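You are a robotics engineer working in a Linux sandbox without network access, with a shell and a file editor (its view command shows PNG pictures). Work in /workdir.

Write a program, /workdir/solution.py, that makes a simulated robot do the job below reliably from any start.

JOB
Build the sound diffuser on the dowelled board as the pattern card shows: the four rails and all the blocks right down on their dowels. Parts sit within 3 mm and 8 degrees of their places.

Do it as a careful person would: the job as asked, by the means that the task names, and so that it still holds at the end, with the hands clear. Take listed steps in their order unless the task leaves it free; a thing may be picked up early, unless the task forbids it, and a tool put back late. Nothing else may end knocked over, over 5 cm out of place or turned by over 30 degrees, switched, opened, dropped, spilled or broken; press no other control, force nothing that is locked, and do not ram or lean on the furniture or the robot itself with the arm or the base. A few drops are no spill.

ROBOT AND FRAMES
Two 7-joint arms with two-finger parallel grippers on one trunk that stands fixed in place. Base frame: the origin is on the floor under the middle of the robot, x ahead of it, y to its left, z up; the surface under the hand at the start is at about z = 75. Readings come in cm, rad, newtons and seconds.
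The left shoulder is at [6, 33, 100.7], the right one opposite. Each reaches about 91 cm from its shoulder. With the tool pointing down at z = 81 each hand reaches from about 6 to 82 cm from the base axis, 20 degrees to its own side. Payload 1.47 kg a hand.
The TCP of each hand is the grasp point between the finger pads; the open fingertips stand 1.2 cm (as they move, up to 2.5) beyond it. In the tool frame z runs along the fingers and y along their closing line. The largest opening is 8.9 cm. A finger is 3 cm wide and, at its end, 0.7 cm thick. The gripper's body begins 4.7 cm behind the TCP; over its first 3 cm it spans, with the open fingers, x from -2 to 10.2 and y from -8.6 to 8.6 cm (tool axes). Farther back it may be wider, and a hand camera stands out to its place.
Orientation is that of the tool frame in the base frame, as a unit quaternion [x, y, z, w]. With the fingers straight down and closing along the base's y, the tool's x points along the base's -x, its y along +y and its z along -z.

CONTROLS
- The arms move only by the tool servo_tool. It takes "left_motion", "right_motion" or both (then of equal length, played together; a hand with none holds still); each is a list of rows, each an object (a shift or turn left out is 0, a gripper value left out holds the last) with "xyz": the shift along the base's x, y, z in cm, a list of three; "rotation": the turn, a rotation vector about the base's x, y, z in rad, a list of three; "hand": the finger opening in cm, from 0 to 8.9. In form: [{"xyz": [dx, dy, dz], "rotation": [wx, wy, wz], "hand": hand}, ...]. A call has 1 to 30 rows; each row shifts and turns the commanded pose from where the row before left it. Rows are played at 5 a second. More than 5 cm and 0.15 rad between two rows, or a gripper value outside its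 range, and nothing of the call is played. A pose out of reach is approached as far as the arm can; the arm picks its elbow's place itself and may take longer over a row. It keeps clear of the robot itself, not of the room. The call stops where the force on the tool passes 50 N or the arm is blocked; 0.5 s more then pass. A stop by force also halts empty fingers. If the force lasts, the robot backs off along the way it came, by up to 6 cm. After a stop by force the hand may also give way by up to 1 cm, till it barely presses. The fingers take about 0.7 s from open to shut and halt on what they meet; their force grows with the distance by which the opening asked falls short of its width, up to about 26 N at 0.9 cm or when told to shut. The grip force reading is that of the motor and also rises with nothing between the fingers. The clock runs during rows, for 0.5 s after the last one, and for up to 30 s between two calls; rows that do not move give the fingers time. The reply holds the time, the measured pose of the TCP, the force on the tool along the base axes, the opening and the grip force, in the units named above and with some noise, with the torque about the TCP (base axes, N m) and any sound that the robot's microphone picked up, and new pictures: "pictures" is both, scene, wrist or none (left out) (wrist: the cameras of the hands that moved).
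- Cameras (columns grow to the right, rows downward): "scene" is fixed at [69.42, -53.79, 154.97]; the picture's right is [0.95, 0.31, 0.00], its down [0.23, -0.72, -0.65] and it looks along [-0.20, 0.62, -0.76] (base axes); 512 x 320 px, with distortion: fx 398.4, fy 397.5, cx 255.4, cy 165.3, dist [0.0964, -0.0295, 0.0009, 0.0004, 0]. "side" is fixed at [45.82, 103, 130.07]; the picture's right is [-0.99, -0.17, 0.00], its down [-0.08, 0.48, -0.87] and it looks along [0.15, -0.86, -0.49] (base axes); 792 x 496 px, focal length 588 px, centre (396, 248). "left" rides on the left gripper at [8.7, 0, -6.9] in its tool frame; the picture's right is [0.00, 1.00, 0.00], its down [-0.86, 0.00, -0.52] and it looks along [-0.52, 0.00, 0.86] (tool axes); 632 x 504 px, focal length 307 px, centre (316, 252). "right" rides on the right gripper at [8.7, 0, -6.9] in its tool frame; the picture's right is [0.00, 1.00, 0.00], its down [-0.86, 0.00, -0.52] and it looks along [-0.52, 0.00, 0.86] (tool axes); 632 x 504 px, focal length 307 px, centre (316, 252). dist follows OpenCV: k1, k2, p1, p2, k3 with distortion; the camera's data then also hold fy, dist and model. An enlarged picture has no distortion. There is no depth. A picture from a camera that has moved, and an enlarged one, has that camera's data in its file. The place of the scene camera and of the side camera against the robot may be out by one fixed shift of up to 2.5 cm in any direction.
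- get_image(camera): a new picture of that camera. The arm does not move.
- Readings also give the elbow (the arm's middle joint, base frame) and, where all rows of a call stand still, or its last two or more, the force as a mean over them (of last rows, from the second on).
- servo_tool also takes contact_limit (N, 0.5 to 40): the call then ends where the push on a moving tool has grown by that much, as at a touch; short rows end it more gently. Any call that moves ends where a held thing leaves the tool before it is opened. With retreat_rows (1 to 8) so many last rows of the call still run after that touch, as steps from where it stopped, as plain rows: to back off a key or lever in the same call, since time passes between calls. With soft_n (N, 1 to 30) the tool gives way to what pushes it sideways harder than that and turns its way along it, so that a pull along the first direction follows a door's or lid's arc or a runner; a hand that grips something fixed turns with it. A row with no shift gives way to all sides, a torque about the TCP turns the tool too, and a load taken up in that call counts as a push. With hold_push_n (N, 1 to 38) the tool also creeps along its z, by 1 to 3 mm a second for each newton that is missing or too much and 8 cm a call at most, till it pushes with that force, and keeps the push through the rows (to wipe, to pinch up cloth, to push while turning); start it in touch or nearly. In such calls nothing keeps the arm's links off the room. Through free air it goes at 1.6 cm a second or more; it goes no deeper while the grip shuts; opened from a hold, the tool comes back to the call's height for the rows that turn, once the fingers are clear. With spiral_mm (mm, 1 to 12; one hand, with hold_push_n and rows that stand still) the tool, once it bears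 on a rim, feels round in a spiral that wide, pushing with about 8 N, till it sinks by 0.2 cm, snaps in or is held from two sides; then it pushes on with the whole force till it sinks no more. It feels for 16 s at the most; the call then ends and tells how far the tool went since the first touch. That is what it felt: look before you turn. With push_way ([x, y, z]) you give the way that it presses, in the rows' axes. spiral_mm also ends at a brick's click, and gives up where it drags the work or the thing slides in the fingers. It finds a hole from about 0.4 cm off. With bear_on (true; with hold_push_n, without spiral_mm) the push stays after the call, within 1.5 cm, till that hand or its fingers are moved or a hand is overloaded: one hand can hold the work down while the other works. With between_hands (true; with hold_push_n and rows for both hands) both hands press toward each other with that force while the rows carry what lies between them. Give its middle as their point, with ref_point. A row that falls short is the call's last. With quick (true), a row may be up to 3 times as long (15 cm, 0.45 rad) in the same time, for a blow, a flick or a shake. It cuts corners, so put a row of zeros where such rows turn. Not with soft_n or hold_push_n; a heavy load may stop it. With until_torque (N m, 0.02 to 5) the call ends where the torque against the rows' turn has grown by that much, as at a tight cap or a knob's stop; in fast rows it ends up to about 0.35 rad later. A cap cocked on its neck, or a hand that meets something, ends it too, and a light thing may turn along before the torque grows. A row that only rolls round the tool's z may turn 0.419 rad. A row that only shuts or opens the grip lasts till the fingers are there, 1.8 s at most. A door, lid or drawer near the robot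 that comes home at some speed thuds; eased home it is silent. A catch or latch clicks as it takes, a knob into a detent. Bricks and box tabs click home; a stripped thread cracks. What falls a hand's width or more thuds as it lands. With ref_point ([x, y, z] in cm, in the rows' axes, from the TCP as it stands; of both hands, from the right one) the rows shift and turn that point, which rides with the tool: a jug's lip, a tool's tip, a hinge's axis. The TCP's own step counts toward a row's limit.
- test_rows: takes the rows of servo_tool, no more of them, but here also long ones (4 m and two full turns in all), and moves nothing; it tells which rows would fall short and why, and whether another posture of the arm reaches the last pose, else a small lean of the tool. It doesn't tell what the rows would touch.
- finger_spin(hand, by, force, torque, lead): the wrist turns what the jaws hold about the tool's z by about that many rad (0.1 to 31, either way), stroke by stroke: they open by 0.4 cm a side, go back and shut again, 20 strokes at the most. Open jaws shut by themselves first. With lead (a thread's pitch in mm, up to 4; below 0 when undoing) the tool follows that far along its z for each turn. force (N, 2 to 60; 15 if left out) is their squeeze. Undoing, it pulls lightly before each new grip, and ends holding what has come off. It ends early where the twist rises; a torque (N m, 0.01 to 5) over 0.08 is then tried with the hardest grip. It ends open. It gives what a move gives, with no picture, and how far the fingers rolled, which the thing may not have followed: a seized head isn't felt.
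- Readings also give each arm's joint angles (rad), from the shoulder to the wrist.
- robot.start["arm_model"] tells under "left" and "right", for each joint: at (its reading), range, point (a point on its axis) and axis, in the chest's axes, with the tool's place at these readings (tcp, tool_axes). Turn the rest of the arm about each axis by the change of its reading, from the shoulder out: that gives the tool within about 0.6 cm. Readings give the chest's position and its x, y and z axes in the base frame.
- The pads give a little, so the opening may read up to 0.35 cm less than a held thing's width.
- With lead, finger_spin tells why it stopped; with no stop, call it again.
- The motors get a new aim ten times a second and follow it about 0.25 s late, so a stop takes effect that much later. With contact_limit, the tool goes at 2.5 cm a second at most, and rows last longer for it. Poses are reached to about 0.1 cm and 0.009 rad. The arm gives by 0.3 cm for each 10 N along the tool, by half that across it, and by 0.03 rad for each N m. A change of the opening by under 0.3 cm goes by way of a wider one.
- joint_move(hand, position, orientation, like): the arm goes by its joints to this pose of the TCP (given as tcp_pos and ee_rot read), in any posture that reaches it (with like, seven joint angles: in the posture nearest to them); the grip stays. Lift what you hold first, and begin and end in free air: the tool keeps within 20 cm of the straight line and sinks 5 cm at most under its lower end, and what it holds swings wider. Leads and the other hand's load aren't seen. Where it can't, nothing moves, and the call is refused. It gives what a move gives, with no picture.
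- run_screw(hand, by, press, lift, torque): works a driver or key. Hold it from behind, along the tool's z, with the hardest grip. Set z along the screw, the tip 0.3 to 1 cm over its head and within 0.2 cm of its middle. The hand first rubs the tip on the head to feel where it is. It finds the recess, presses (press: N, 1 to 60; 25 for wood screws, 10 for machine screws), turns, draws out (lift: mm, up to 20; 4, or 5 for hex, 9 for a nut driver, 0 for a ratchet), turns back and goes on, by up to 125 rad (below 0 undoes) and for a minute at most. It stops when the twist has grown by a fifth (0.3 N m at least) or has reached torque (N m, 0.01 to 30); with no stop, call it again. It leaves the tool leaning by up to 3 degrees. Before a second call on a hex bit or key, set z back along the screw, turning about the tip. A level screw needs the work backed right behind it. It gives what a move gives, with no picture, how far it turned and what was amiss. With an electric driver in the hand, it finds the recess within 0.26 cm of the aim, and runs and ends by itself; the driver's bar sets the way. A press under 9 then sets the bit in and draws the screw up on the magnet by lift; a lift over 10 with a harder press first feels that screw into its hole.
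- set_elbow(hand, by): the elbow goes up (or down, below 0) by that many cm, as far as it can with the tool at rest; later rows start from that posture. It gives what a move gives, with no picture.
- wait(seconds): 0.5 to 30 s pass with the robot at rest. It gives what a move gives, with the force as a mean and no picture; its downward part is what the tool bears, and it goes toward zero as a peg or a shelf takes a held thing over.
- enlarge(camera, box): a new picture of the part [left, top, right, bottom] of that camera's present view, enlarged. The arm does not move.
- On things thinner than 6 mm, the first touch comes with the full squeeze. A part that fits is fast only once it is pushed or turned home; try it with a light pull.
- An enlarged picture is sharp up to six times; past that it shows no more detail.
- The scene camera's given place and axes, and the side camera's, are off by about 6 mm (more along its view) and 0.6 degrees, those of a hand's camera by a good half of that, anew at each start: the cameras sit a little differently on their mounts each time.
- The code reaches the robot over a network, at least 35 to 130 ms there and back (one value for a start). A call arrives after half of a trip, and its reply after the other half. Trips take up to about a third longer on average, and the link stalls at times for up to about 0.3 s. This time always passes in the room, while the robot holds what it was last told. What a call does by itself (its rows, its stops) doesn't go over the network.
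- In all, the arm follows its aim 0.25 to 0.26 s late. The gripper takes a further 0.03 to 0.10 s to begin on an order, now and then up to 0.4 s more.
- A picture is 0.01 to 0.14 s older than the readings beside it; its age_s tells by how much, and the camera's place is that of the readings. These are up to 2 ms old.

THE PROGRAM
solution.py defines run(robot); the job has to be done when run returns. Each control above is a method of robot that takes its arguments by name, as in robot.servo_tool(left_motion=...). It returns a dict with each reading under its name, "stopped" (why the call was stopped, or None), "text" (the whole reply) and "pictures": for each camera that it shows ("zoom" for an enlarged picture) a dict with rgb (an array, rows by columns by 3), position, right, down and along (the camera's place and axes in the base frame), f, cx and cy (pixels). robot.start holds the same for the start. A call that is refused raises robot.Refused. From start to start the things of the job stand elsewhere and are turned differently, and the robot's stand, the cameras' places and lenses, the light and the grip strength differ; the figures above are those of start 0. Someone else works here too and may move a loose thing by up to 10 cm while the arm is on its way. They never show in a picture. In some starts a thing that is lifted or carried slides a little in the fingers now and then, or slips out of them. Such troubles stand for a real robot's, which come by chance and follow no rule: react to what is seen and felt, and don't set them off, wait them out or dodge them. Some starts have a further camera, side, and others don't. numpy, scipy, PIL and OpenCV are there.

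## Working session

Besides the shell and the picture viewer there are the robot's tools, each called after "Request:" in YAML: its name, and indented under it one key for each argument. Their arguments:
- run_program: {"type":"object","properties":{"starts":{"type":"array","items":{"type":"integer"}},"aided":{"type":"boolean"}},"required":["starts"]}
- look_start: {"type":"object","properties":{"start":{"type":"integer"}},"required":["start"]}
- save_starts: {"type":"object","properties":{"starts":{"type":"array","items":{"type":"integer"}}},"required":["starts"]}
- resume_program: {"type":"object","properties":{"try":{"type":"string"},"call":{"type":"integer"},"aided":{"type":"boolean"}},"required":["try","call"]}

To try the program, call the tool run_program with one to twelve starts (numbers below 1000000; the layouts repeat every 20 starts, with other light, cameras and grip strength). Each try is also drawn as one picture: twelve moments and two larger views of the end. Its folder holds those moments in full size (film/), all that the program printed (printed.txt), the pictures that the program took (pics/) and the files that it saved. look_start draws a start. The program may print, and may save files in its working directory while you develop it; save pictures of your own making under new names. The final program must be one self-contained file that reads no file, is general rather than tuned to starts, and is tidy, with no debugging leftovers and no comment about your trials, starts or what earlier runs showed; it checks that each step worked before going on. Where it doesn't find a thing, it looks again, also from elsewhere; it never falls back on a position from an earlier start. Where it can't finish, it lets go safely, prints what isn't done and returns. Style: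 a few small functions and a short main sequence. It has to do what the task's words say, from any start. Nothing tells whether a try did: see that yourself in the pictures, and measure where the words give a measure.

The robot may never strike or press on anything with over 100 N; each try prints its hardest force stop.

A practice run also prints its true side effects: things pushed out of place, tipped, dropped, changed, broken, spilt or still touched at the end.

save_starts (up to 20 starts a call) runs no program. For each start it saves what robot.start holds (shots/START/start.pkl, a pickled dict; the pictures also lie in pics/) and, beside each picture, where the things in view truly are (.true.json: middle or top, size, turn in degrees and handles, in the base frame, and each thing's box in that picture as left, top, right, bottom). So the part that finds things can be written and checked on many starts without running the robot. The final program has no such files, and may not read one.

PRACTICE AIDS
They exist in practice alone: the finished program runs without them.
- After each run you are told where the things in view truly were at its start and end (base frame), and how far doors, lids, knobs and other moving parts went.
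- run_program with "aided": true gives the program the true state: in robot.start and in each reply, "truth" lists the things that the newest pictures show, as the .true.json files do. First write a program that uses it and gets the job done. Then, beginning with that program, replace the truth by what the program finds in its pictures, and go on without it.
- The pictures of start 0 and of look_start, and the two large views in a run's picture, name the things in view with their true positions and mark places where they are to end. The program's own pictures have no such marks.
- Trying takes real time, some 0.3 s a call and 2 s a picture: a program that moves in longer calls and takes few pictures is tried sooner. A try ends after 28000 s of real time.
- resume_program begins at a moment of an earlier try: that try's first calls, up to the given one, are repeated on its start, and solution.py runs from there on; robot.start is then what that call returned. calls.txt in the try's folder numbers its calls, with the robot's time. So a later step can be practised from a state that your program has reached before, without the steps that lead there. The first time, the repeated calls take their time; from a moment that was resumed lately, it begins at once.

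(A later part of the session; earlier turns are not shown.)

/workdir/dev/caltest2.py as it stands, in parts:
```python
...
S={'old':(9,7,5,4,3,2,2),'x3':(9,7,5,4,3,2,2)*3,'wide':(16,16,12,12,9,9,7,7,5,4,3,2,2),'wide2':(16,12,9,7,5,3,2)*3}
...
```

Request:
run_program:
  starts: [110,111,112,113,114,115,116,117,118,119]

```text
start 110: the program ran to its end; ended at 1334 s after 631 calls; force stops 0; side effects: none; picture: runs/028_start110/film.png
truly, at the start (base frame, cm): dowelled board middle [48.7, 29.4, 76.7], turned -1.0 degrees; edge rail middle [49.1, 47.4, 76.3], turned 0.0 degrees; edge rail middle [52.0, 42.6, 76.3], turned 2.0 degrees; edge rail middle [55.6, 13.1, 76.3], turned 1.0 degrees; edge rail middle [53.9, 8.4, 76.3], turned -4.0 degrees; short diffuser block middle [35.8, 63.0, 77.5], turned -110.0 degrees; short diffuser block middle [35.1, 50.1, 77.5], turned 62.0 degrees; short diffuser block middle [42.3, -1.0, 77.5], turned -83.0 degrees; short diffuser block middle [51.6, 0.3, 77.5], turned -37.0 degrees; middle diffuser block middle [46.7, 62.8, 78.8], turned -90.0 degrees; middle diffuser block middle [49.0, 53.3, 78.8], turned -78.0 degrees; middle diffuser block middle [34.4, 8.6, 78.8], turned -85.0 degrees; middle diffuser block middle [34.8, -5.0, 78.8], turned -71.0 degrees; long diffuser block middle [59.8, 63.5, 80.0], turned -73.0 degrees; long diffuser block middle [58.9, 55.9, 80.0], turned -112.0 degrees; long diffuser block middle [59.8, 3.1, 80.0], turned -88.0 degrees
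truly, at the end (base frame, cm): dowelled board middle [48.6, 29.4, 76.7], turned -1.0 degrees; edge rail middle [49.2, 19.9, 78.1], turned -1.0 degrees; edge rail middle [58.1, 30.0, 78.1], turned -91.0 degrees; edge rail middle [39.1, 28.8, 78.1], turned 89.0 degrees; edge rail middle [48.0, 38.9, 78.1], turned -1.0 degrees; short diffuser block middle [50.8, 27.2, 79.3], turned 179.0 degrees; short diffuser block middle [42.1, 23.1, 79.3], turned -1.0 degrees; short diffuser block middle [42.2, 31.7, 79.3], turned 89.0 degrees; short diffuser block middle [46.6, 35.9, 79.3], turned -1.0 degrees; middle diffuser block middle [55.0, 22.9, 80.5], turned 179.0 degrees; middle diffuser block middle [50.8, 31.5, 80.5], turned -1.0 degrees; middle diffuser block middle [42.3, 36.0, 80.5], turned -1.0 degrees; middle diffuser block middle [46.5, 27.3, 80.5], turned 89.0 degrees; long diffuser block middle [46.4, 23.0, 81.8], turned 179.0 degrees; long diffuser block middle [50.9, 35.8, 81.8], turned -1.0 degrees; long diffuser block middle [42.2, 27.4, 81.8], turned 89.0 degrees
the teal part slipped out of the fingers
the hand met something on its way
The diffuser is built.

start 111: the program ran to its end; ended at 1210 s after 598 calls; force stops 0; side effects: none; picture: runs/028_start111/film.png
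truly, at the start (base frame, cm): dowelled board middle [51.5, 13.0, 76.7], turned -90.0 degrees; edge rail middle [58.0, 33.0, 76.3], turned 0.0 degrees; edge rail middle [52.6, 27.8, 76.3], turned 7.0 degrees; edge rail middle [52.0, -0.1, 76.3], turned 2.0 degrees; edge rail middle [52.1, -6.3, 76.3], turned -7.0 degrees; short diffuser block middle [38.5, 49.5, 77.5], turned -88.0 degrees; short diffuser block middle [39.7, 38.6, 77.5], turned -65.0 degrees; short diffuser block middle [41.9, -18.0, 77.5], turned -85.0 degrees; short diffuser block middle [37.8, -24.5, 77.5], turned -94.0 degrees; middle diffuser block middle [48.2, 50.6, 78.8], turned -95.0 degrees; middle diffuser block middle [49.2, 38.9, 78.8], turned -137.0 degrees; middle diffuser block middle [49.0, -12.2, 78.8], turned -98.0 degrees; middle diffuser block middle [49.0, -18.5, 78.8], turned -93.0 degrees; long diffuser block middle [58.9, 55.5, 80.0], turned 164.0 degrees; long diffuser block middle [60.0, 38.3, 80.0], turned -108.0 degrees; long diffuser block middle [55.4, -14.0, 80.0], turned -88.0 degrees
truly, at the end (base frame, cm): dowelled board middle [51.5, 13.0, 76.7], turned -90.0 degrees; edge rail middle [52.3, 3.5, 78.1], turned 180.0 degrees; edge rail middle [42.0, 12.3, 78.1], turned 90.0 degrees; edge rail middle [50.8, 22.5, 78.1], turned 180.0 degrees; edge rail middle [61.0, 13.8, 78.1], turned 90.0 degrees; short diffuser block middle [53.6, 10.9, 79.3], turned 90.0 degrees; short diffuser block middle [45.0, 6.6, 79.3], turned 0.0 degrees; short diffuser block middle [45.0, 15.2, 79.3], turned 90.0 degrees; short diffuser block middle [49.3, 19.5, 79.3], turned -1.0 degrees; middle diffuser block middle [53.6, 15.2, 80.5], turned -90.0 degrees; middle diffuser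 block middle [49.3, 10.9, 80.5], turned 0.0 degrees; middle diffuser block middle [57.9, 6.6, 80.5], turned 180.0 degrees; middle diffuser block middle [45.1, 19.5, 80.5], turned 0.0 degrees; long diffuser block middle [45.0, 10.9, 81.8], turned 0.0 degrees; long diffuser block middle [53.7, 19.5, 81.8], turned 0.0 degrees; long diffuser block middle [57.9, 15.1, 81.8], turned 90.0 degrees
the arm did not get where it should
the arm did not get where it should
The diffuser is built.

start 112: the program ran to its end; ended at 893 s after 451 calls; force stops 0; side effects: none; picture: runs/028_start112/film.png
truly, at the start (base frame, cm): dowelled board middle [45.5, 28.9, 76.7], turned -91.0 degrees; edge rail middle [47.9, 47.3, 76.3], turned -3.0 degrees; edge rail middle [46.8, 42.8, 76.3], turned 0.0 degrees; edge rail middle [50.2, 13.2, 76.3], turned 0.0 degrees; edge rail middle [45.7, 9.0, 76.3], turned -1.0 degrees; short diffuser block middle [32.6, 61.5, 77.5], turned -71.0 degrees; short diffuser block middle [39.4, 53.9, 77.5], turned -69.0 degrees; short diffuser block middle [33.2, 2.8, 77.5], turned -93.0 degrees; short diffuser block middle [33.0, -4.3, 77.5], turned -104.0 degrees; middle diffuser block middle [41.6, 60.8, 78.8], turned -71.0 degrees; middle diffuser block middle [30.9, 46.0, 78.8], turned -118.0 degrees; middle diffuser block middle [32.1, 10.4, 78.8], turned -103.0 degrees; middle diffuser block middle [40.7, -6.9, 78.8], turned -117.0 degrees; long diffuser block middle [48.6, 65.1, 80.0], turned -68.0 degrees; long diffuser block middle [49.0, 57.5, 80.0], turned -103.0 degrees; long diffuser block middle [53.9, 1.5, 80.0], turned -102.0 degrees
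truly, at the end (base frame, cm): dowelled board middle [45.5, 28.9, 76.7], turned -91.0 degrees; edge rail middle [44.8, 38.4, 78.1], turned -1.0 degrees; edge rail middle [46.1, 19.4, 78.1], turned -1.0 degrees; edge rail middle [36.0, 28.3, 78.1], turned 89.0 degrees; edge rail middle [55.0, 29.5, 78.1], turned 89.0 degrees; short diffuser block middle [38.9, 22.6, 79.3], turned 0.0 degrees; short diffuser block middle [47.6, 26.7, 79.3], turned 0.0 degrees; short diffuser block middle [39.0, 31.2, 79.3], turned -1.0 degrees; short diffuser block middle [43.4, 35.4, 79.3], turned 0.0 degrees; middle diffuser block middle [43.3, 26.8, 80.5], turned -90.0 degrees; middle diffuser block middle [39.1, 35.5, 80.5], turned -1.0 degrees; middle diffuser block middle [47.7, 31.0, 80.5], turned -91.0 degrees; middle diffuser block middle [51.8, 22.4, 80.5], turned -1.0 degrees; long diffuser block middle [43.2, 22.5, 81.8], turned 89.0 degrees; long diffuser block middle [51.9, 30.9, 81.8], turned 89.0 degrees; long diffuser block middle [39.0, 26.9, 81.8], turned 0.0 degrees
the fingers missed the part
The diffuser is built.

start 113: the program ran to its end; ended at 1406 s after 686 calls; force stops 0; side effects: none; picture: runs/028_start113/film.png
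truly, at the start (base frame, cm): dowelled board middle [52.1, 9.3, 76.7], turned -89.0 degrees; edge rail middle [51.9, 26.8, 76.3], turned 0.0 degrees; edge rail middle [51.6, 23.2, 76.3], turned 1.0 degrees; edge rail middle [45.4, -6.1, 76.3], turned 9.0 degrees; edge rail middle [51.8, -11.5, 76.3], turned 2.0 degrees; short diffuser block middle [39.7, 45.3, 77.5], turned -84.0 degrees; short diffuser block middle [37.4, 26.3, 77.5], turned -71.0 degrees; short diffuser block middle [35.0, -18.5, 77.5], turned -123.0 degrees; short diffuser block middle [36.5, -28.0, 77.5], turned -109.0 degrees; middle diffuser block middle [50.7, 41.1, 78.8], turned -89.0 degrees; middle diffuser block middle [46.3, 34.5, 78.8], turned -90.0 degrees; middle diffuser block middle [45.4, -17.3, 78.8], turned -88.0 degrees; middle diffuser block middle [45.6, -29.2, 78.8], turned -52.0 degrees; long diffuser block middle [57.1, 40.4, 80.0], turned -71.0 degrees; long diffuser block middle [54.4, 32.7, 80.0], turned -99.0 degrees; long diffuser block middle [54.6, -18.0, 80.0], turned 70.0 degrees
truly, at the end (base frame, cm): dowelled board middle [52.1, 9.4, 76.7], turned -89.0 degrees; edge rail middle [53.1, 0.0, 78.1], turned 1.0 degrees; edge rail middle [51.1, 18.9, 78.1], turned 1.0 degrees; edge rail middle [42.6, 8.4, 78.1], turned -89.0 degrees; edge rail middle [61.5, 10.4, 78.1], turned 91.0 degrees; short diffuser block middle [45.5, 11.4, 79.3], turned 1.0 degrees; short diffuser block middle [54.2, 7.3, 79.3], turned -90.0 degrees; short diffuser block middle [49.8, 15.8, 79.3], turned 1.0 degrees; short diffuser block middle [45.7, 2.8, 79.3], turned 91.0 degrees; middle diffuser block middle [54.2, 11.6, 80.5], turned -179.0 degrees; middle diffuser block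 middle [49.9, 7.2, 80.5], turned 1.0 degrees; middle diffuser block middle [58.6, 3.1, 80.5], turned -89.0 degrees; middle diffuser block middle [45.5, 15.7, 80.5], turned 1.0 degrees; long diffuser block middle [50.0, 2.9, 81.8], turned 91.0 degrees; long diffuser block middle [45.6, 7.1, 81.8], turned 91.0 degrees; long diffuser block middle [58.4, 11.6, 81.8], turned -179.0 degrees
the cream part does not go onto its dowels
the hand met something on its way
the hand met something on its way
the hand met something on its way
the hand met something on its way
the hand met something on its way
the hand met something on its way
the hand met something on its way
the cream part slipped out of the fingers
the teal part slipped out of the fingers
The diffuser is built.

start 114: the program ran to its end; ended at 1124 s after 538 calls; force stops 0; side effects: none; picture: runs/028_start114/film.png
truly, at the start (base frame, cm): dowelled board middle [44.6, 18.8, 76.7], turned -84.0 degrees; edge rail middle [44.8, 37.9, 76.3], turned 6.0 degrees; edge rail middle [46.8, 32.8, 76.3], turned 0.0 degrees; edge rail middle [44.6, 5.0, 76.3], turned 1.0 degrees; edge rail middle [48.2, -0.4, 76.3], turned 2.0 degrees; short diffuser block middle [32.9, 53.7, 77.5], turned 18.0 degrees; short diffuser block middle [31.1, 39.7, 77.5], turned -114.0 degrees; short diffuser block middle [31.9, -3.4, 77.5], turned -68.0 degrees; short diffuser block middle [30.7, -14.2, 77.5], turned -60.0 degrees; middle diffuser block middle [41.7, 55.2, 78.8], turned -91.0 degrees; middle diffuser block middle [41.7, 43.9, 78.8], turned -80.0 degrees; middle diffuser block middle [40.5, -7.7, 78.8], turned -80.0 degrees; middle diffuser block middle [41.3, -19.8, 78.8], turned -85.0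 degrees; long diffuser block middle [47.8, 54.3, 80.0], turned -96.0 degrees; long diffuser block middle [48.7, 47.5, 80.0], turned -93.0 degrees; long diffuser block middle [49.3, -6.5, 80.0], turned -97.0 degrees
truly, at the end (base frame, cm): dowelled board middle [44.6, 18.8, 76.7], turned -84.0 degrees; edge rail middle [42.8, 28.1, 78.1], turned 6.0 degrees; edge rail middle [54.0, 20.7, 78.1], turned -84.0 degrees; edge rail middle [35.3, 17.0, 78.1], turned -84.0 degrees; edge rail middle [46.5, 9.5, 78.1], turned 6.0 degrees; short diffuser block middle [47.0, 17.0, 79.3], turned 96.0 degrees; short diffuser block middle [38.9, 11.7, 79.3], turned 97.0 degrees; short diffuser block middle [38.0, 20.3, 79.3], turned 96.0 degrees; short diffuser block middle [41.7, 25.0, 79.3], turned 6.0 degrees; middle diffuser block middle [42.7, 16.5, 80.5], turned 96.0 degrees; middle diffuser block middle [37.5, 24.5, 80.5], turned -173.0 degrees; middle diffuser block middle [51.7, 13.1, 80.5], turned -84.0 degrees; middle diffuser block middle [46.5, 21.2, 80.5], turned -173.0 degrees; long diffuser block middle [46.0, 25.5, 81.8], turned 6.0 degrees; long diffuser block middle [43.2, 12.2, 81.8], turned 7.0 degrees; long diffuser block middle [50.8, 21.7, 81.8], turned 6.0 degrees
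the rail part slipped out of the fingers
the cream part slipped out of the fingers
the orange part slipped out of the fingers
the brown part slipped out of the fingers
The diffuser is built.

start 115: the program ran to its end; ended at 1191 s after 590 calls; force stops 0; side effects: none; picture: runs/028_start115/film.png
truly, at the start (base frame, cm): dowelled board middle [53.6, 22.3, 76.7], turned -7.0 degrees; edge rail middle [58.0, 40.8, 76.3], turned 2.0 degrees; edge rail middle [53.3, 36.5, 76.3], turned -178.0 degrees; edge rail middle [56.0, 8.2, 76.3], turned 1.0 degrees; edge rail middle [56.3, 3.3, 76.3], turned -2.0 degrees; short diffuser block middle [46.5, 55.2, 77.5], turned -97.0 degrees; short diffuser block middle [39.7, 40.1, 77.5], turned -88.0 degrees; short diffuser block middle [48.1, -2.9, 77.5], turned -75.0 degrees; short diffuser block middle [43.1, -17.2, 77.5], turned 85.0 degrees; middle diffuser block middle [56.3, 57.8, 78.8], turned -100.0 degrees; middle diffuser block middle [54.0, 48.4, 78.8], turned -65.0 degrees; middle diffuser block middle [40.4, 6.8, 78.8], turned -93.0 degrees; middle diffuser block middle [52.8, -15.5, 78.8], turned -99.0 degrees; long diffuser block middle [64.4, 56.2, 80.0], turned -115.0 degrees; long diffuser block middle [60.6, 47.6, 80.0], turned -83.0 degrees; long diffuser block middle [64.6, -3.3, 80.0], turned -109.0 degrees
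truly, at the end (base frame, cm): dowelled board middle [53.6, 22.3, 76.7], turned -7.0 degrees; edge rail middle [53.2, 12.8, 78.1], turned -7.0 degrees; edge rail middle [54.0, 31.8, 78.1], turned 173.0 degrees; edge rail middle [63.1, 21.9, 78.1], turned -97.0 degrees; edge rail middle [44.1, 22.7, 78.1], turned -97.0 degrees; short diffuser block middle [55.5, 19.9, 79.3], turned 173.0 degrees; short diffuser block middle [46.4, 16.7, 79.3], turned 82.0 degrees; short diffuser block middle [47.5, 25.3, 79.3], turned -7.0 degrees; short diffuser block middle [52.3, 29.0, 79.3], turned 173.0 degrees; middle diffuser block middle [59.2, 15.1, 80.5], turned 173.0 degrees; middle diffuser block middle [56.0, 24.2, 80.5], turned -98.0 degrees; middle diffuser block middle [51.2, 20.4, 80.5], turned 82.0 degrees; middle diffuser block middle [48.0, 29.5, 80.5], turned 82.0 degrees; long diffuser block middle [50.7, 16.2, 81.8], turned 173.0 degrees; long diffuser block middle [46.9, 21.0, 81.8], turned 82.0 degrees; long diffuser block middle [60.3, 23.6, 81.8], turned -7.0 degrees
The diffuser is built.

start 116: the program ran to its end; ended at 1384 s after 642 calls; force stops 0; side effects: none; picture: runs/028_start116/film.png
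truly, at the start (base frame, cm): dowelled board middle [49.4, 17.7, 76.7], turned -97.0 degrees; edge rail middle [51.0, 36.7, 76.3], turned 4.0 degrees; edge rail middle [50.1, 32.5, 76.3], turned 1.0 degrees; edge rail middle [52.8, 2.8, 76.3], turned -3.0 degrees; edge rail middle [50.2, -1.0, 76.3], turned -2.0 degrees; short diffuser block middle [37.6, 54.4, 77.5], turned -138.0 degrees; short diffuser block middle [36.4, 45.2, 77.5], turned -103.0 degrees; short diffuser block middle [37.7, -5.9, 77.5], turned -90.0 degrees; short diffuser block middle [36.5, -22.0, 77.5], turned 30.0 degrees; middle diffuser block middle [44.8, 52.4, 78.8], turned -91.0 degrees; middle diffuser block middle [35.3, 35.2, 78.8], turned -102.0 degrees; middle diffuser block middle [45.4, -7.0, 78.8], turned -101.0 degrees; middle diffuser block middle [48.2, -15.8, 78.8], turned -57.0 degrees; long diffuser block middle [53.7, 51.2, 80.0], turned 125.0 degrees; long diffuser block middle [55.6, 43.5, 80.0], turned -93.0 degrees; long diffuser block middle [55.6, -8.3, 80.0], turned -103.0 degrees
truly, at the end (base frame, cm): dowelled board middle [49.4, 17.6, 76.7], turned -97.0 degrees; edge rail middle [49.1, 8.1, 78.1], turned -7.0 degrees; edge rail middle [39.9, 18.0, 78.1], turned 83.0 degrees; edge rail middle [49.8, 27.2, 78.1], turned 173.0 degrees; edge rail middle [58.9, 17.3, 78.1], turned 83.0 degrees; short diffuser block middle [51.2, 15.2, 79.3], turned -7.0 degrees; short diffuser block middle [42.2, 12.0, 79.3], turned 173.0 degrees; short diffuser block middle [43.3, 20.6, 79.3], turned 83.0 degrees; short diffuser block middle [48.0, 24.3, 79.3], turned 83.0 degrees; middle diffuser block middle [51.8, 19.5, 80.5], turned 172.0 degrees; middle diffuser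 block middle [43.8, 24.8, 80.5], turned -97.0 degrees; middle diffuser block middle [47.0, 15.8, 80.5], turned -8.0 degrees; middle diffuser block middle [55.0, 10.5, 80.5], turned 173.0 degrees; long diffuser block middle [42.7, 16.3, 81.8], turned 173.0 degrees; long diffuser block middle [52.3, 23.8, 81.8], turned -7.0 degrees; long diffuser block middle [46.5, 11.5, 81.8], turned 83.0 degrees
the fingers missed the part
the rail part slipped out of the fingers
the rail part slipped out of the fingers
The diffuser is built.

start 117: the program ran to its end; ended at 1020 s after 502 calls; force stops 0; side effects: none; picture: runs/028_start117/film.png
truly, at the start (base frame, cm): dowelled board middle [48.7, 29.6, 76.7], turned -91.0 degrees; edge rail middle [48.0, 48.0, 76.3], turned 2.0 degrees; edge rail middle [51.8, 42.8, 76.3], turned 0.0 degrees; edge rail middle [58.3, 12.3, 76.3], turned 0.0 degrees; edge rail middle [55.4, 7.5, 76.3], turned 6.0 degrees; short diffuser block middle [41.3, 66.6, 77.5], turned -53.0 degrees; short diffuser block middle [41.4, 53.5, 77.5], turned -113.0 degrees; short diffuser block middle [36.0, -1.8, 77.5], turned -117.0 degrees; short diffuser block middle [37.1, -12.0, 77.5], turned -135.0 degrees; middle diffuser block middle [36.3, 60.1, 78.8], turned -90.0 degrees; middle diffuser block middle [49.9, 55.0, 78.8], turned -106.0 degrees; middle diffuser block middle [44.6, -0.2, 78.8], turned -85.0 degrees; middle diffuser block middle [47.2, -10.3, 78.8], turned -158.0 degrees; long diffuser block middle [49.0, 68.6, 80.0], turned 7.0 degrees; long diffuser block middle [57.1, 54.3, 80.0], turned -71.0 degrees; long diffuser block middle [54.8, -0.4, 80.0], turned -119.0 degrees
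truly, at the end (base frame, cm): dowelled board middle [48.7, 29.6, 76.7], turned -91.0 degrees; edge rail middle [58.2, 30.3, 78.1], turned -91.0 degrees; edge rail middle [39.2, 28.9, 78.1], turned 89.0 degrees; edge rail middle [48.0, 39.0, 78.1], turned -1.0 degrees; edge rail middle [49.3, 20.1, 78.1], turned -1.0 degrees; short diffuser block middle [46.6, 36.0, 79.3], turned -180.0 degrees; short diffuser block middle [42.1, 23.2, 79.3], turned 179.0 degrees; short diffuser block middle [50.8, 27.4, 79.3], turned 90.0 degrees; short diffuser block middle [42.2, 31.8, 79.3], turned -1.0 degrees; middle diffuser block middle [42.3, 36.1, 80.5], turned 89.0 degrees; middle diffuser block middle [50.9, 31.7, 80.5], turned -1.0 degrees; middle diffuser block middle [46.5, 27.4, 80.5], turned 89.0 degrees; middle diffuser block middle [55.1, 23.0, 80.5], turned 89.0 degrees; long diffuser block middle [42.2, 27.5, 81.8], turned 180.0 degrees; long diffuser block middle [50.9, 36.0, 81.8], turned 180.0 degrees; long diffuser block middle [55.1, 31.6, 81.8], turned 0.0 degrees
the fingers missed the part
The diffuser is built.

start 118: the program ran to its end; ended at 971 s after 481 calls; force stops 0; side effects: none; picture: runs/028_start118/film.png
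truly, at the start (base frame, cm): dowelled board middle [41.8, 13.7, 76.7], turned -93.0 degrees; edge rail middle [38.4, 34.3, 76.3], turned -5.0 degrees; edge rail middle [38.6, 28.2, 76.3], turned 5.0 degrees; edge rail middle [36.3, -2.6, 76.3], turned 1.0 degrees; edge rail middle [37.9, -6.6, 76.3], turned 1.0 degrees; short diffuser block middle [27.4, 46.7, 77.5], turned -92.0 degrees; short diffuser block middle [23.9, 29.7, 77.5], turned -90.0 degrees; short diffuser block middle [26.8, -14.0, 77.5], turned -74.0 degrees; short diffuser block middle [28.2, -22.7, 77.5], turned -75.0 degrees; middle diffuser block middle [34.9, 49.7, 78.8], turned -89.0 degrees; middle diffuser block middle [35.1, 42.6, 78.8], turned -95.0 degrees; middle diffuser block middle [37.7, -11.4, 78.8], turned -87.0 degrees; middle diffuser block middle [37.0, -22.3, 78.8], turned 78.0 degrees; long diffuser block middle [44.0, 50.4, 80.0], turned -84.0 degrees; long diffuser block middle [43.3, 39.9, 80.0], turned -97.0 degrees; long diffuser block middle [45.2, -13.0, 80.0], turned -95.0 degrees
truly, at the end (base frame, cm): dowelled board middle [41.8, 13.7, 76.7], turned -93.0 degrees; edge rail middle [51.3, 14.1, 78.1], turned -93.0 degrees; edge rail middle [32.3, 13.3, 78.1], turned 87.0 degrees; edge rail middle [41.5, 23.2, 78.1], turned 178.0 degrees; edge rail middle [42.2, 4.2, 78.1], turned -2.0 degrees; short diffuser block middle [43.9, 11.5, 79.3], turned 177.0 degrees; short diffuser block middle [35.1, 7.5, 79.3], turned 88.0 degrees; short diffuser block middle [35.5, 16.1, 79.3], turned 88.0 degrees; short diffuser block middle [39.9, 20.3, 79.3], turned -2.0 degrees; middle diffuser block middle [39.6, 11.7, 80.5], turned 88.0 degrees; middle diffuser block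 middle [35.7, 20.5, 80.5], turned -3.0 degrees; middle diffuser block middle [44.0, 15.7, 80.5], turned -92.0 degrees; middle diffuser block middle [48.0, 7.0, 80.5], turned 87.0 degrees; long diffuser block middle [39.4, 7.4, 81.8], turned 87.0 degrees; long diffuser block middle [44.3, 20.0, 81.8], turned 178.0 degrees; long diffuser block middle [35.3, 11.9, 81.8], turned 88.0 degrees
The diffuser is built.

start 119: the program ran to its end; ended at 1177 s after 557 calls; force stops 0; side effects: none; picture: runs/028_start119/film.png
truly, at the start (base frame, cm): dowelled board middle [44.3, 13.2, 76.7], turned -96.0 degrees; edge rail middle [45.9, 32.3, 76.3], turned -3.0 degrees; edge rail middle [47.7, 28.2, 76.3], turned 0.0 degrees; edge rail middle [42.9, -2.8, 76.3], turned -1.0 degrees; edge rail middle [46.8, -6.5, 76.3], turned 2.0 degrees; short diffuser block middle [43.8, 57.1, 77.5], turned 81.0 degrees; short diffuser block middle [32.3, 29.8, 77.5], turned -97.0 degrees; short diffuser block middle [41.6, -18.1, 77.5], turned -114.0 degrees; short diffuser block middle [33.1, -15.0, 77.5], turned 148.0 degrees; middle diffuser block middle [37.8, 45.2, 78.8], turned -86.0 degrees; middle diffuser block middle [39.7, 37.5, 78.8], turned -93.0 degrees; middle diffuser block middle [42.2, -11.6, 78.8], turned -82.0 degrees; middle diffuser block middle [53.0, -25.4, 78.8], turned -69.0 degrees; long diffuser block middle [48.3, 50.2, 80.0], turned -111.0 degrees; long diffuser block middle [48.5, 43.2, 80.0], turned -90.0 degrees; long diffuser block middle [49.1, -12.4, 80.0], turned -99.0 degrees
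truly, at the end (base frame, cm): dowelled board middle [44.3, 13.2, 76.7], turned -96.0 degrees; edge rail middle [34.7, 13.3, 78.1], turned 84.0 degrees; edge rail middle [44.4, 22.7, 78.1], turned -6.0 degrees; edge rail middle [53.8, 13.1, 78.1], turned 84.0 degrees; edge rail middle [44.1, 3.7, 78.1], turned -6.0 degrees; short diffuser block middle [42.8, 19.8, 79.3], turned 174.0 degrees; short diffuser block middle [46.2, 10.8, 79.3], turned 84.0 degrees; short diffuser block middle [37.2, 7.4, 79.3], turned 175.0 degrees; short diffuser block middle [38.0, 16.0, 79.3], turned -96.0 degrees; middle diffuser block middle [46.6, 15.1, 80.5], turned -96.0 degrees; middle diffuser block middle [41.9, 11.3, 80.5], turned -6.0 degrees; middle diffuser block middle [50.1, 6.1, 80.5], turned 85.0 degrees; middle diffuser block middle [38.5, 20.3, 80.5], turned 84.0 degrees; long diffuser block middle [37.6, 11.7, 81.8], turned 84.0 degrees; long diffuser block middle [41.5, 7.0, 81.8], turned -6.0 degrees; long diffuser block middle [47.0, 19.4, 81.8], turned -96.0 degrees
the hand met something on its way
the arm did not get where it should
The diffuser is built.
```

```bash
cd /workdir && cmp solution.py final_027.py && echo same && ls runs | tail -25 && ls runs/028_start110 runs/028_start110/film && ls dev
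```

```text
same
022_start94
023_start94
024_start63
025_start63
026_start63
027_start100
027_start101
027_start102
027_start103
027_start104
027_start105
027_start106
027_start107
027_start108
027_start109
028_start110
028_start111
028_start112
028_start113
028_start114
028_start115
028_start116
028_start117
028_start118
028_start119
runs/028_start110:
calls.txt
film
film.png
pics
printed.txt
solution.py

runs/028_start110/film:
00_0s.png
01_45s.png
02_123s.png
03_159s.png
04_230s.png
05_323s.png
06_449s.png
07_626s.png
08_873s.png
09_1025s.png
10_1198s.png
11_1334s.png
boardmatch.py
boardtest.py
brief.sh
cal.py
caltest.py
caltest2.py
common.py
debug.py
ed.py
ev.sh
geo0.py
holetest.py
holetest2.py
holetest3.py
hunt0.py
hunttest.py
ld.py
like.py
loadtest.py
measure.py
measure2.py
measure3.py
mo.py
placetest.py
shades.py
show.py
span.sh
stilltest.py
t1.py
t2.py
t3.py
t4.py
t63.py
```

```bash
cd /workdir && cat dev/measure3.py; echo ------; cat dev/measure2.py; echo -----; cat dev/measure.py; ls runs/028_start110/pics | tail -8; tail -30 runs/028_start110/printed.txt
```

```text
exec(open('/workdir/dev/measure.py').read().split("for s,t in END")[0])
def vw(f,c):
    p=json.load(open(f[:-3]+'json'));p['rgb']=cv2.imread(f)[...,::-1];v=View(p,c,frame((0,0,300)),5)
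    hand=v.given@inverse(CAM);v.in_front=gripper_boxes(hand,5.3)[:-3];v.hand=hand;return v
CAM=np.eye(4);CAM[:3,:3]=np.diag([-1,1,-1])@np.array([[0,1,0],[-.857,0,-.515],[-.515,0,.857]]).T;CAM[:3,3]=(-8.7,0,6.9)
for s in map(int,sys.argv[1:]):
    x,y,a=np.array(END[s].split('|')[0].split(),float)
    b=Board(frame((x,y,75.9),a+90));b.lay_out([[K[c] for c in r] for r in "ctco tobc bcot obtb".split()])
    F=sorted(glob.glob(f'/workdir/runs/027_start{s}/pics/*_left.png'),key=lambda f:int(f.split('/')[-1].split('_')[0]))
    F=[f for f in F if not f.split('/')[-1].startswith('000')]
    c=Cam();V=[vw(f,c) for f in F[:5]];q0=fit_mount(c,b,V,[],ON_TABLE)
    browns=[sl for sl in b.slots if sl.kind=='brown']
    for sl in b.slots: sl.filled=True
    last=vw(F[-1],c);refine(b,[last],[],ON_TABLE,(.3,.3,.02))
    # pictures taken right after a brown block was let go, straight over its slot
    out=[]
    for i,sl in enumerate(browns):
        part=b.part_in(sl)
        for f in F[::-1][:60]:
            v=vw(f,c)
            if np.linalg.norm(v.hand[:2,3]-part.centre[:2])<1:
                sl.filled=False
                q=refine(part,[v],[],np.eye(6)[[2,5]],(.5,.1));e=inverse(b.part_in(sl).pose)@part.pose
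                out.append(f'b{i}: dz {e[2,3]*10:+.1f}mm {heading(e):+.0f}d q{q:.2f}');sl.filled=True;break
    print(s,f'cal {q0:.2f}',*out,sep=' | ',flush=True)
    for kind in 'brown','teal':
        out=[]
        for sl in b.slots:
            if sl.kind==kind:
                part=b.part_in(sl);sl.filled=False
                if match(part,[last],[b])[1]>=20:
                    refine(part,[last],[b],np.eye(6)[:3],(.08,.08,.5));e=inverse(b.part_in(sl).pose)@part.pose;out.append((e[:3,3]*10).round(1))
                sl.filled=True
        print('    last picture',kind,*out,flush=True)
------
exec(open('/workdir/dev/measure.py').read().split("for s,t in END")[0])
for s,t in END.items():
    x,y,a=np.array(t.split('|')[0].split(),float)
    b=Board(frame((x,y,75.9),a+90));b.lay_out([[K[c] for c in r] for r in "ctco tobc bcot obtb".split()])
    F=sorted(glob.glob(f'/workdir/runs/027_start{s}/pics/*_left.png'),key=lambda f:int(f.split('/')[-1].split('_')[0]))
    browns=[sl for sl in b.slots if sl.kind=='brown'];c=Cam();res={}
    for f in F[::-1][:14]:
        p=json.load(open(f[:-3]+'json'));p['rgb']=cv2.imread(f)[...,::-1];v=View(p,c,frame((0,0,300)),5)
        if np.linalg.norm(v.eye[:2]-b.centre[:2])>22: continue
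        best=None
        if f==F[-1]:
            for sl in b.slots: sl.filled=True
            fit_mount(c,b,[v],[],ON_TABLE[:0])
        m=c.mount
        for combo in itertools.product((1,0),repeat=4):
            for sl,k in zip(browns,combo): sl.filled=bool(k)
            q=match(b,[v],[])[0]
            if not best or q>best[0]: best=(q,combo)
        for sl,k in zip(browns,best[1]): sl.filled=bool(k)
        q=fit_mount(c,b,[v],[],ON_TABLE[:0]) if best[0]>.4 else 0
        for i,sl in enumerate(browns):
            part=b.part_in(sl);top=apply(part.pose,part.half*CORNERS[1::2])
            if q>.7 and sl.filled and v.sees(top).all():
                sl.filled=False
                if match(part,[v],[b])[1]>=35:
                    qq=refine(part,[v],[b],np.eye(6)[[0,1,2,5]],(.3,.3,.3,.1));e=inverse(b.part_in(sl).pose)@part.pose
                    if qq>.8: res.setdefault(i,[]).append(round(np.linalg.norm(e[:3,3])*10,1))
                sl.filled=True
        c.mount=m
    print(s,{i:[float(x) for x in r] for i,r in sorted(res.items())})
-----
exec(open('/workdir/dev/common.py').read())
END={
100:"55.8 18.0 -96|55.6 8.5 -6 55.9 27.5 -6 65.3 17.9 84 46.2 18.2 84|54.3 24.6 175 48.7 12.3 84 57.7 15.7 84 49.6 20.8 84|58.1 19.9 -96 53.4 16.1 -6 61.5 11.0 174 50.0 25.1 -5|53.0 11.8 175 58.6 24.2 -6 49.1 16.5 -6",
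101:"49.9 22.8 -100|40.4 23.6 80 49.1 13.3 -10 59.4 22.0 81 50.7 32.2 170|51.7 20.3 170 42.4 17.5 81 48.9 29.5 -10 43.9 26.0 79|47.4 21.1 -99 44.6 30.3 -10 52.4 24.6 -11 55.2 15.4 -9|43.2 21.7 80 53.1 28.8 -11 46.7 16.8 80",
102:"53.6 8.5 -86|52.2 17.9 4 63.0 9.9 -86 44.2 7.1 -86 54.9 -0.9 4|51.0 14.8 4 47.0 10.2 4 47.6 1.6 -177 55.8 6.5 94|55.6 10.7 -177 51.6 6.2 -176 60.4 2.5 94 46.7 14.5 94|51.8 1.9 -176 55.3 15.1 -87 59.9 11.0 93",
103:"54.8 24.7 -87|45.4 23.4 93 56.1 15.2 3 53.6 34.1 3 64.3 26.0 93|57.1 22.6 -87 48.7 17.9 92 52.3 31.0 4 48.3 26.5 93|52.8 22.4 3 48.0 30.8 -88 56.8 26.9 2 61.6 18.6 -177|56.7 31.2 2 53.0 18.1 93 48.5 22.2 94",
104:"49.9 17.2 -89|50.9 7.8 -179 48.9 26.7 -179 40.4 16.3 -89 59.4 18.2 -89|52.1 15.1 -179 43.6 10.6 2 43.4 19.2 1 47.7 23.6 -88|47.8 15.0 -89 43.3 23.5 -89 52.0 19.4 1 56.5 10.9 -179|47.8 10.7 91 52.0 23.7 -89 43.5 15.0 1",
105:"55.0 23.9 -84|56.8 14.5 -174 45.7 22.0 96 53.2 33.2 6 64.4 25.7 96|57.4 21.9 6 49.3 16.7 6 52.2 30.0 7 48.4 25.3 97|53.1 21.5 96 47.9 29.6 -83 62.1 18.1 -173 56.9 26.2 96|53.6 17.2 97 56.5 30.5 -84 48.8 21.0 97",
106:"41.1 17.6 -96|31.6 17.9 83 41.4 27.1 -6 50.6 17.3 84 40.8 8.1 -6|39.7 24.2 84 34.0 11.9 -7 34.9 20.4 -6 43.0 15.2 84|43.5 19.5 -6 35.4 24.7 -96 38.8 15.7 84 46.8 10.5 174|34.5 16.2 84 44.0 23.7 174 38.3 11.4 174",
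107:"45.1 11.4 -91|54.6 12.1 -91 44.4 21.0 -1 35.6 10.8 -91 45.7 1.9 -1|38.7 13.7 179 38.5 5.1 89 47.2 9.3 179 43.1 17.9 0|38.7 18.0 -91 47.3 13.5 -91 42.9 9.4 89 51.4 4.9 179|42.8 5.0 89 47.3 17.9 -91 38.6 9.4 89",
108:"49.4 19.4 -90|58.9 20.2 -90 39.9 18.7 90 48.7 28.9 0 50.2 10.0 0|43.0 21.6 90 43.0 13.0 89 51.6 17.3 -180 47.3 25.9 1|47.3 17.3 90 51.6 21.6 -90 55.9 13.0 -180 43.0 25.9 90|43.0 17.3 90 51.6 25.9 90 47.3 13.0 90",
109:"47.7 18.9 -94|57.2 19.1 -94 38.2 18.7 86 47.6 28.4 176 47.9 9.4 176|46.0 25.5 -94 49.7 16.6 -3 41.4 21.5 -4 40.9 12.9 176|45.4 16.9 -4 41.7 25.8 86 50.0 20.9 -94 53.7 12.0 177|41.1 17.2 -4 50.3 25.2 -4 54.3 20.6 -4"}
K=dict(c='cream',o='orange',t='teal',b='brown')
for s,t in END.items():
    G=[np.array(g.split(),float).reshape(-1,3) for g in t.split('|')];x,y,a=G[0][0]
    b=Board(frame((x,y,75.9),a+90));b.lay_out([[K[c] for c in r] for r in "ctco tobc bcot obtb".split()])
    d=[];an=[]
    for kind,g in zip(SIZES,G[1:]):
        for px,py,pa in g:
            d.append(min(np.hypot(*(b.part_in(sl).centre[:2]-(px,py))) for sl in b.slots if sl.kind==kind));an.append(abs(wrap(pa-a,90)))
    for sl in b.slots: sl.filled=True
    F=sorted(glob.glob(f'/workdir/runs/027_start{s}/pics/*.png'),key=lambda f:int(f.split('/')[-1].split('_')[0]))
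    p=json.load(open(F[-1][:-3]+'json'));p['rgb']=cv2.imread(F[-1])[...,::-1];c=Cam();v=View(p,c,frame((0,0,300)),5)
    q=fit_mount(c,b,[v],[],ON_TABLE[:0]);out=[]
    for sl in b.slots:
        if sl.kind in('teal','brown'):
            part=b.part_in(sl);sl.filled=False
            if match(part,[v],[b])[1]>=20:
                qq=refine(part,[v],[b],np.eye(6)[[0,1,2,5]],(.3,.3,.3,.1));e=inverse(b.part_in(sl).pose)@part.pose
                out.append(f'{sl.kind[0]}:{np.linalg.norm(e[:3,3])*10:.1f}mm/{abs(heading(e)):.0f}d/q{qq:.1f}')
            sl.filled=True
    print(s,f'listed: max {max(d)*10:.1f} mm {max(an):.0f} deg | picture q{q:.2f}',*out)
666_left.json
666_left.png
673_left.json
673_left.png
675_left.json
675_left.png
684_left.json
684_left.png
the teal part slipped out of the fingers
the hand met something on its way
The diffuser is built.
```

View /workdir/runs/028_start110/film.png

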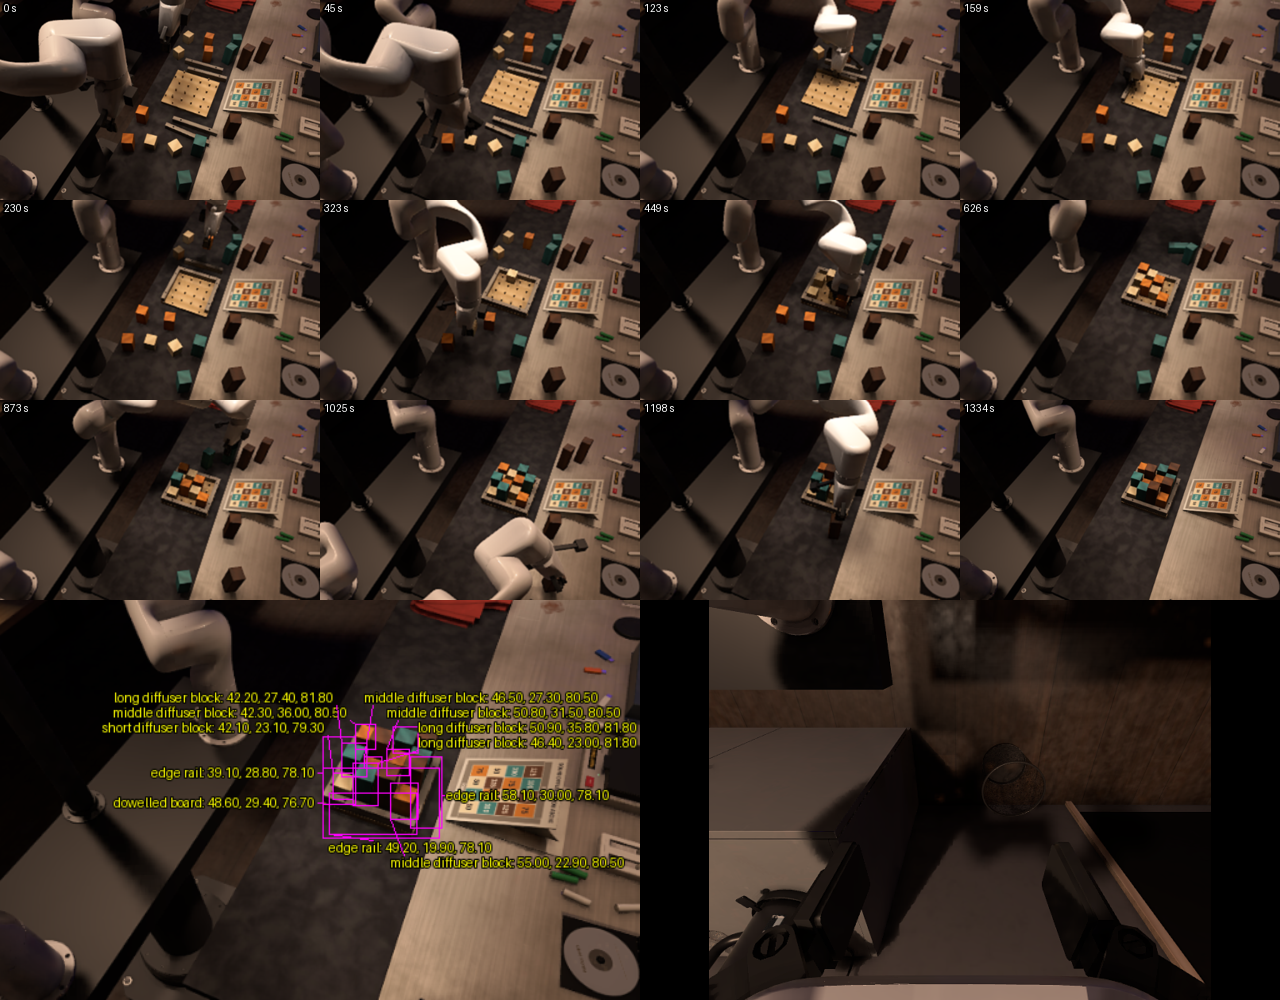

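```bash
cd /workdir && cat > dev/end028.py <<'E'
import glob,cv2,numpy as np
T=[];S=[]
for s in range(110,120):
    F=sorted(glob.glob(f'runs/028_start{s}/pics/*.png'),key=lambda f:int(f.split('/')[-1].split('_')[0]))
    im=cv2.imread(F[-1]);print(s,F[-1],im.shape)
    g=(255*(np.clip(im/np.percentile(im,99.5),0,1))**.75).astype(np.uint8)
    cv2.putText(g,str(s),(10,40),0,1.3,(0,255,255),2);T.append(g)
    f=sorted(glob.glob(f'runs/028_start{s}/film/*.png'))[-1];im=cv2.imread(f)
    g=(255*(np.clip(im/np.percentile(im,99.5),0,1))**.75).astype(np.uint8)
    cv2.putText(g,str(s),(10,40),0,1.3,(0,255,255),2);S.append(g)
cv2.imwrite('/tmp/e028_a.png',np.vstack([np.hstack(T[0:3]),np.hstack(T[3:6])]))
cv2.imwrite('/tmp/e028_b.png',np.vstack([np.hstack(T[6:8]),np.hstack(T[8:10])]))
S+= [np.zeros_like(S[0])]*2
cv2.imwrite('/tmp/e028_s.png',np.vstack([np.hstack(S[i:i+3]) for i in range(0,12,3)]))
E
python3 dev/end028.py; cat runs/028_start113/printed.txt
```

```text
110 runs/028_start110/pics/684_left.png (504, 632, 3)
111 runs/028_start111/pics/650_left.png (504, 632, 3)
112 runs/028_start112/pics/496_left.png (504, 632, 3)
113 runs/028_start113/pics/741_left.png (504, 632, 3)
114 runs/028_start114/pics/587_left.png (504, 632, 3)
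115 runs/028_start115/pics/642_left.png (504, 632, 3)
116 runs/028_start116/pics/691_left.png (504, 632, 3)
117 runs/028_start117/pics/550_left.png (504, 632, 3)
118 runs/028_start118/pics/529_left.png (504, 632, 3)
119 runs/028_start119/pics/606_left.png (504, 632, 3)
the cream part does not go onto its dowels
the hand met something on its way
the hand met something on its way
the hand met something on its way
the hand met something on its way
the hand met something on its way
the hand met something on its way
the hand met something on its way
the cream part slipped out of the fingers
the teal part slipped out of the fingers
The diffuser is built.
```

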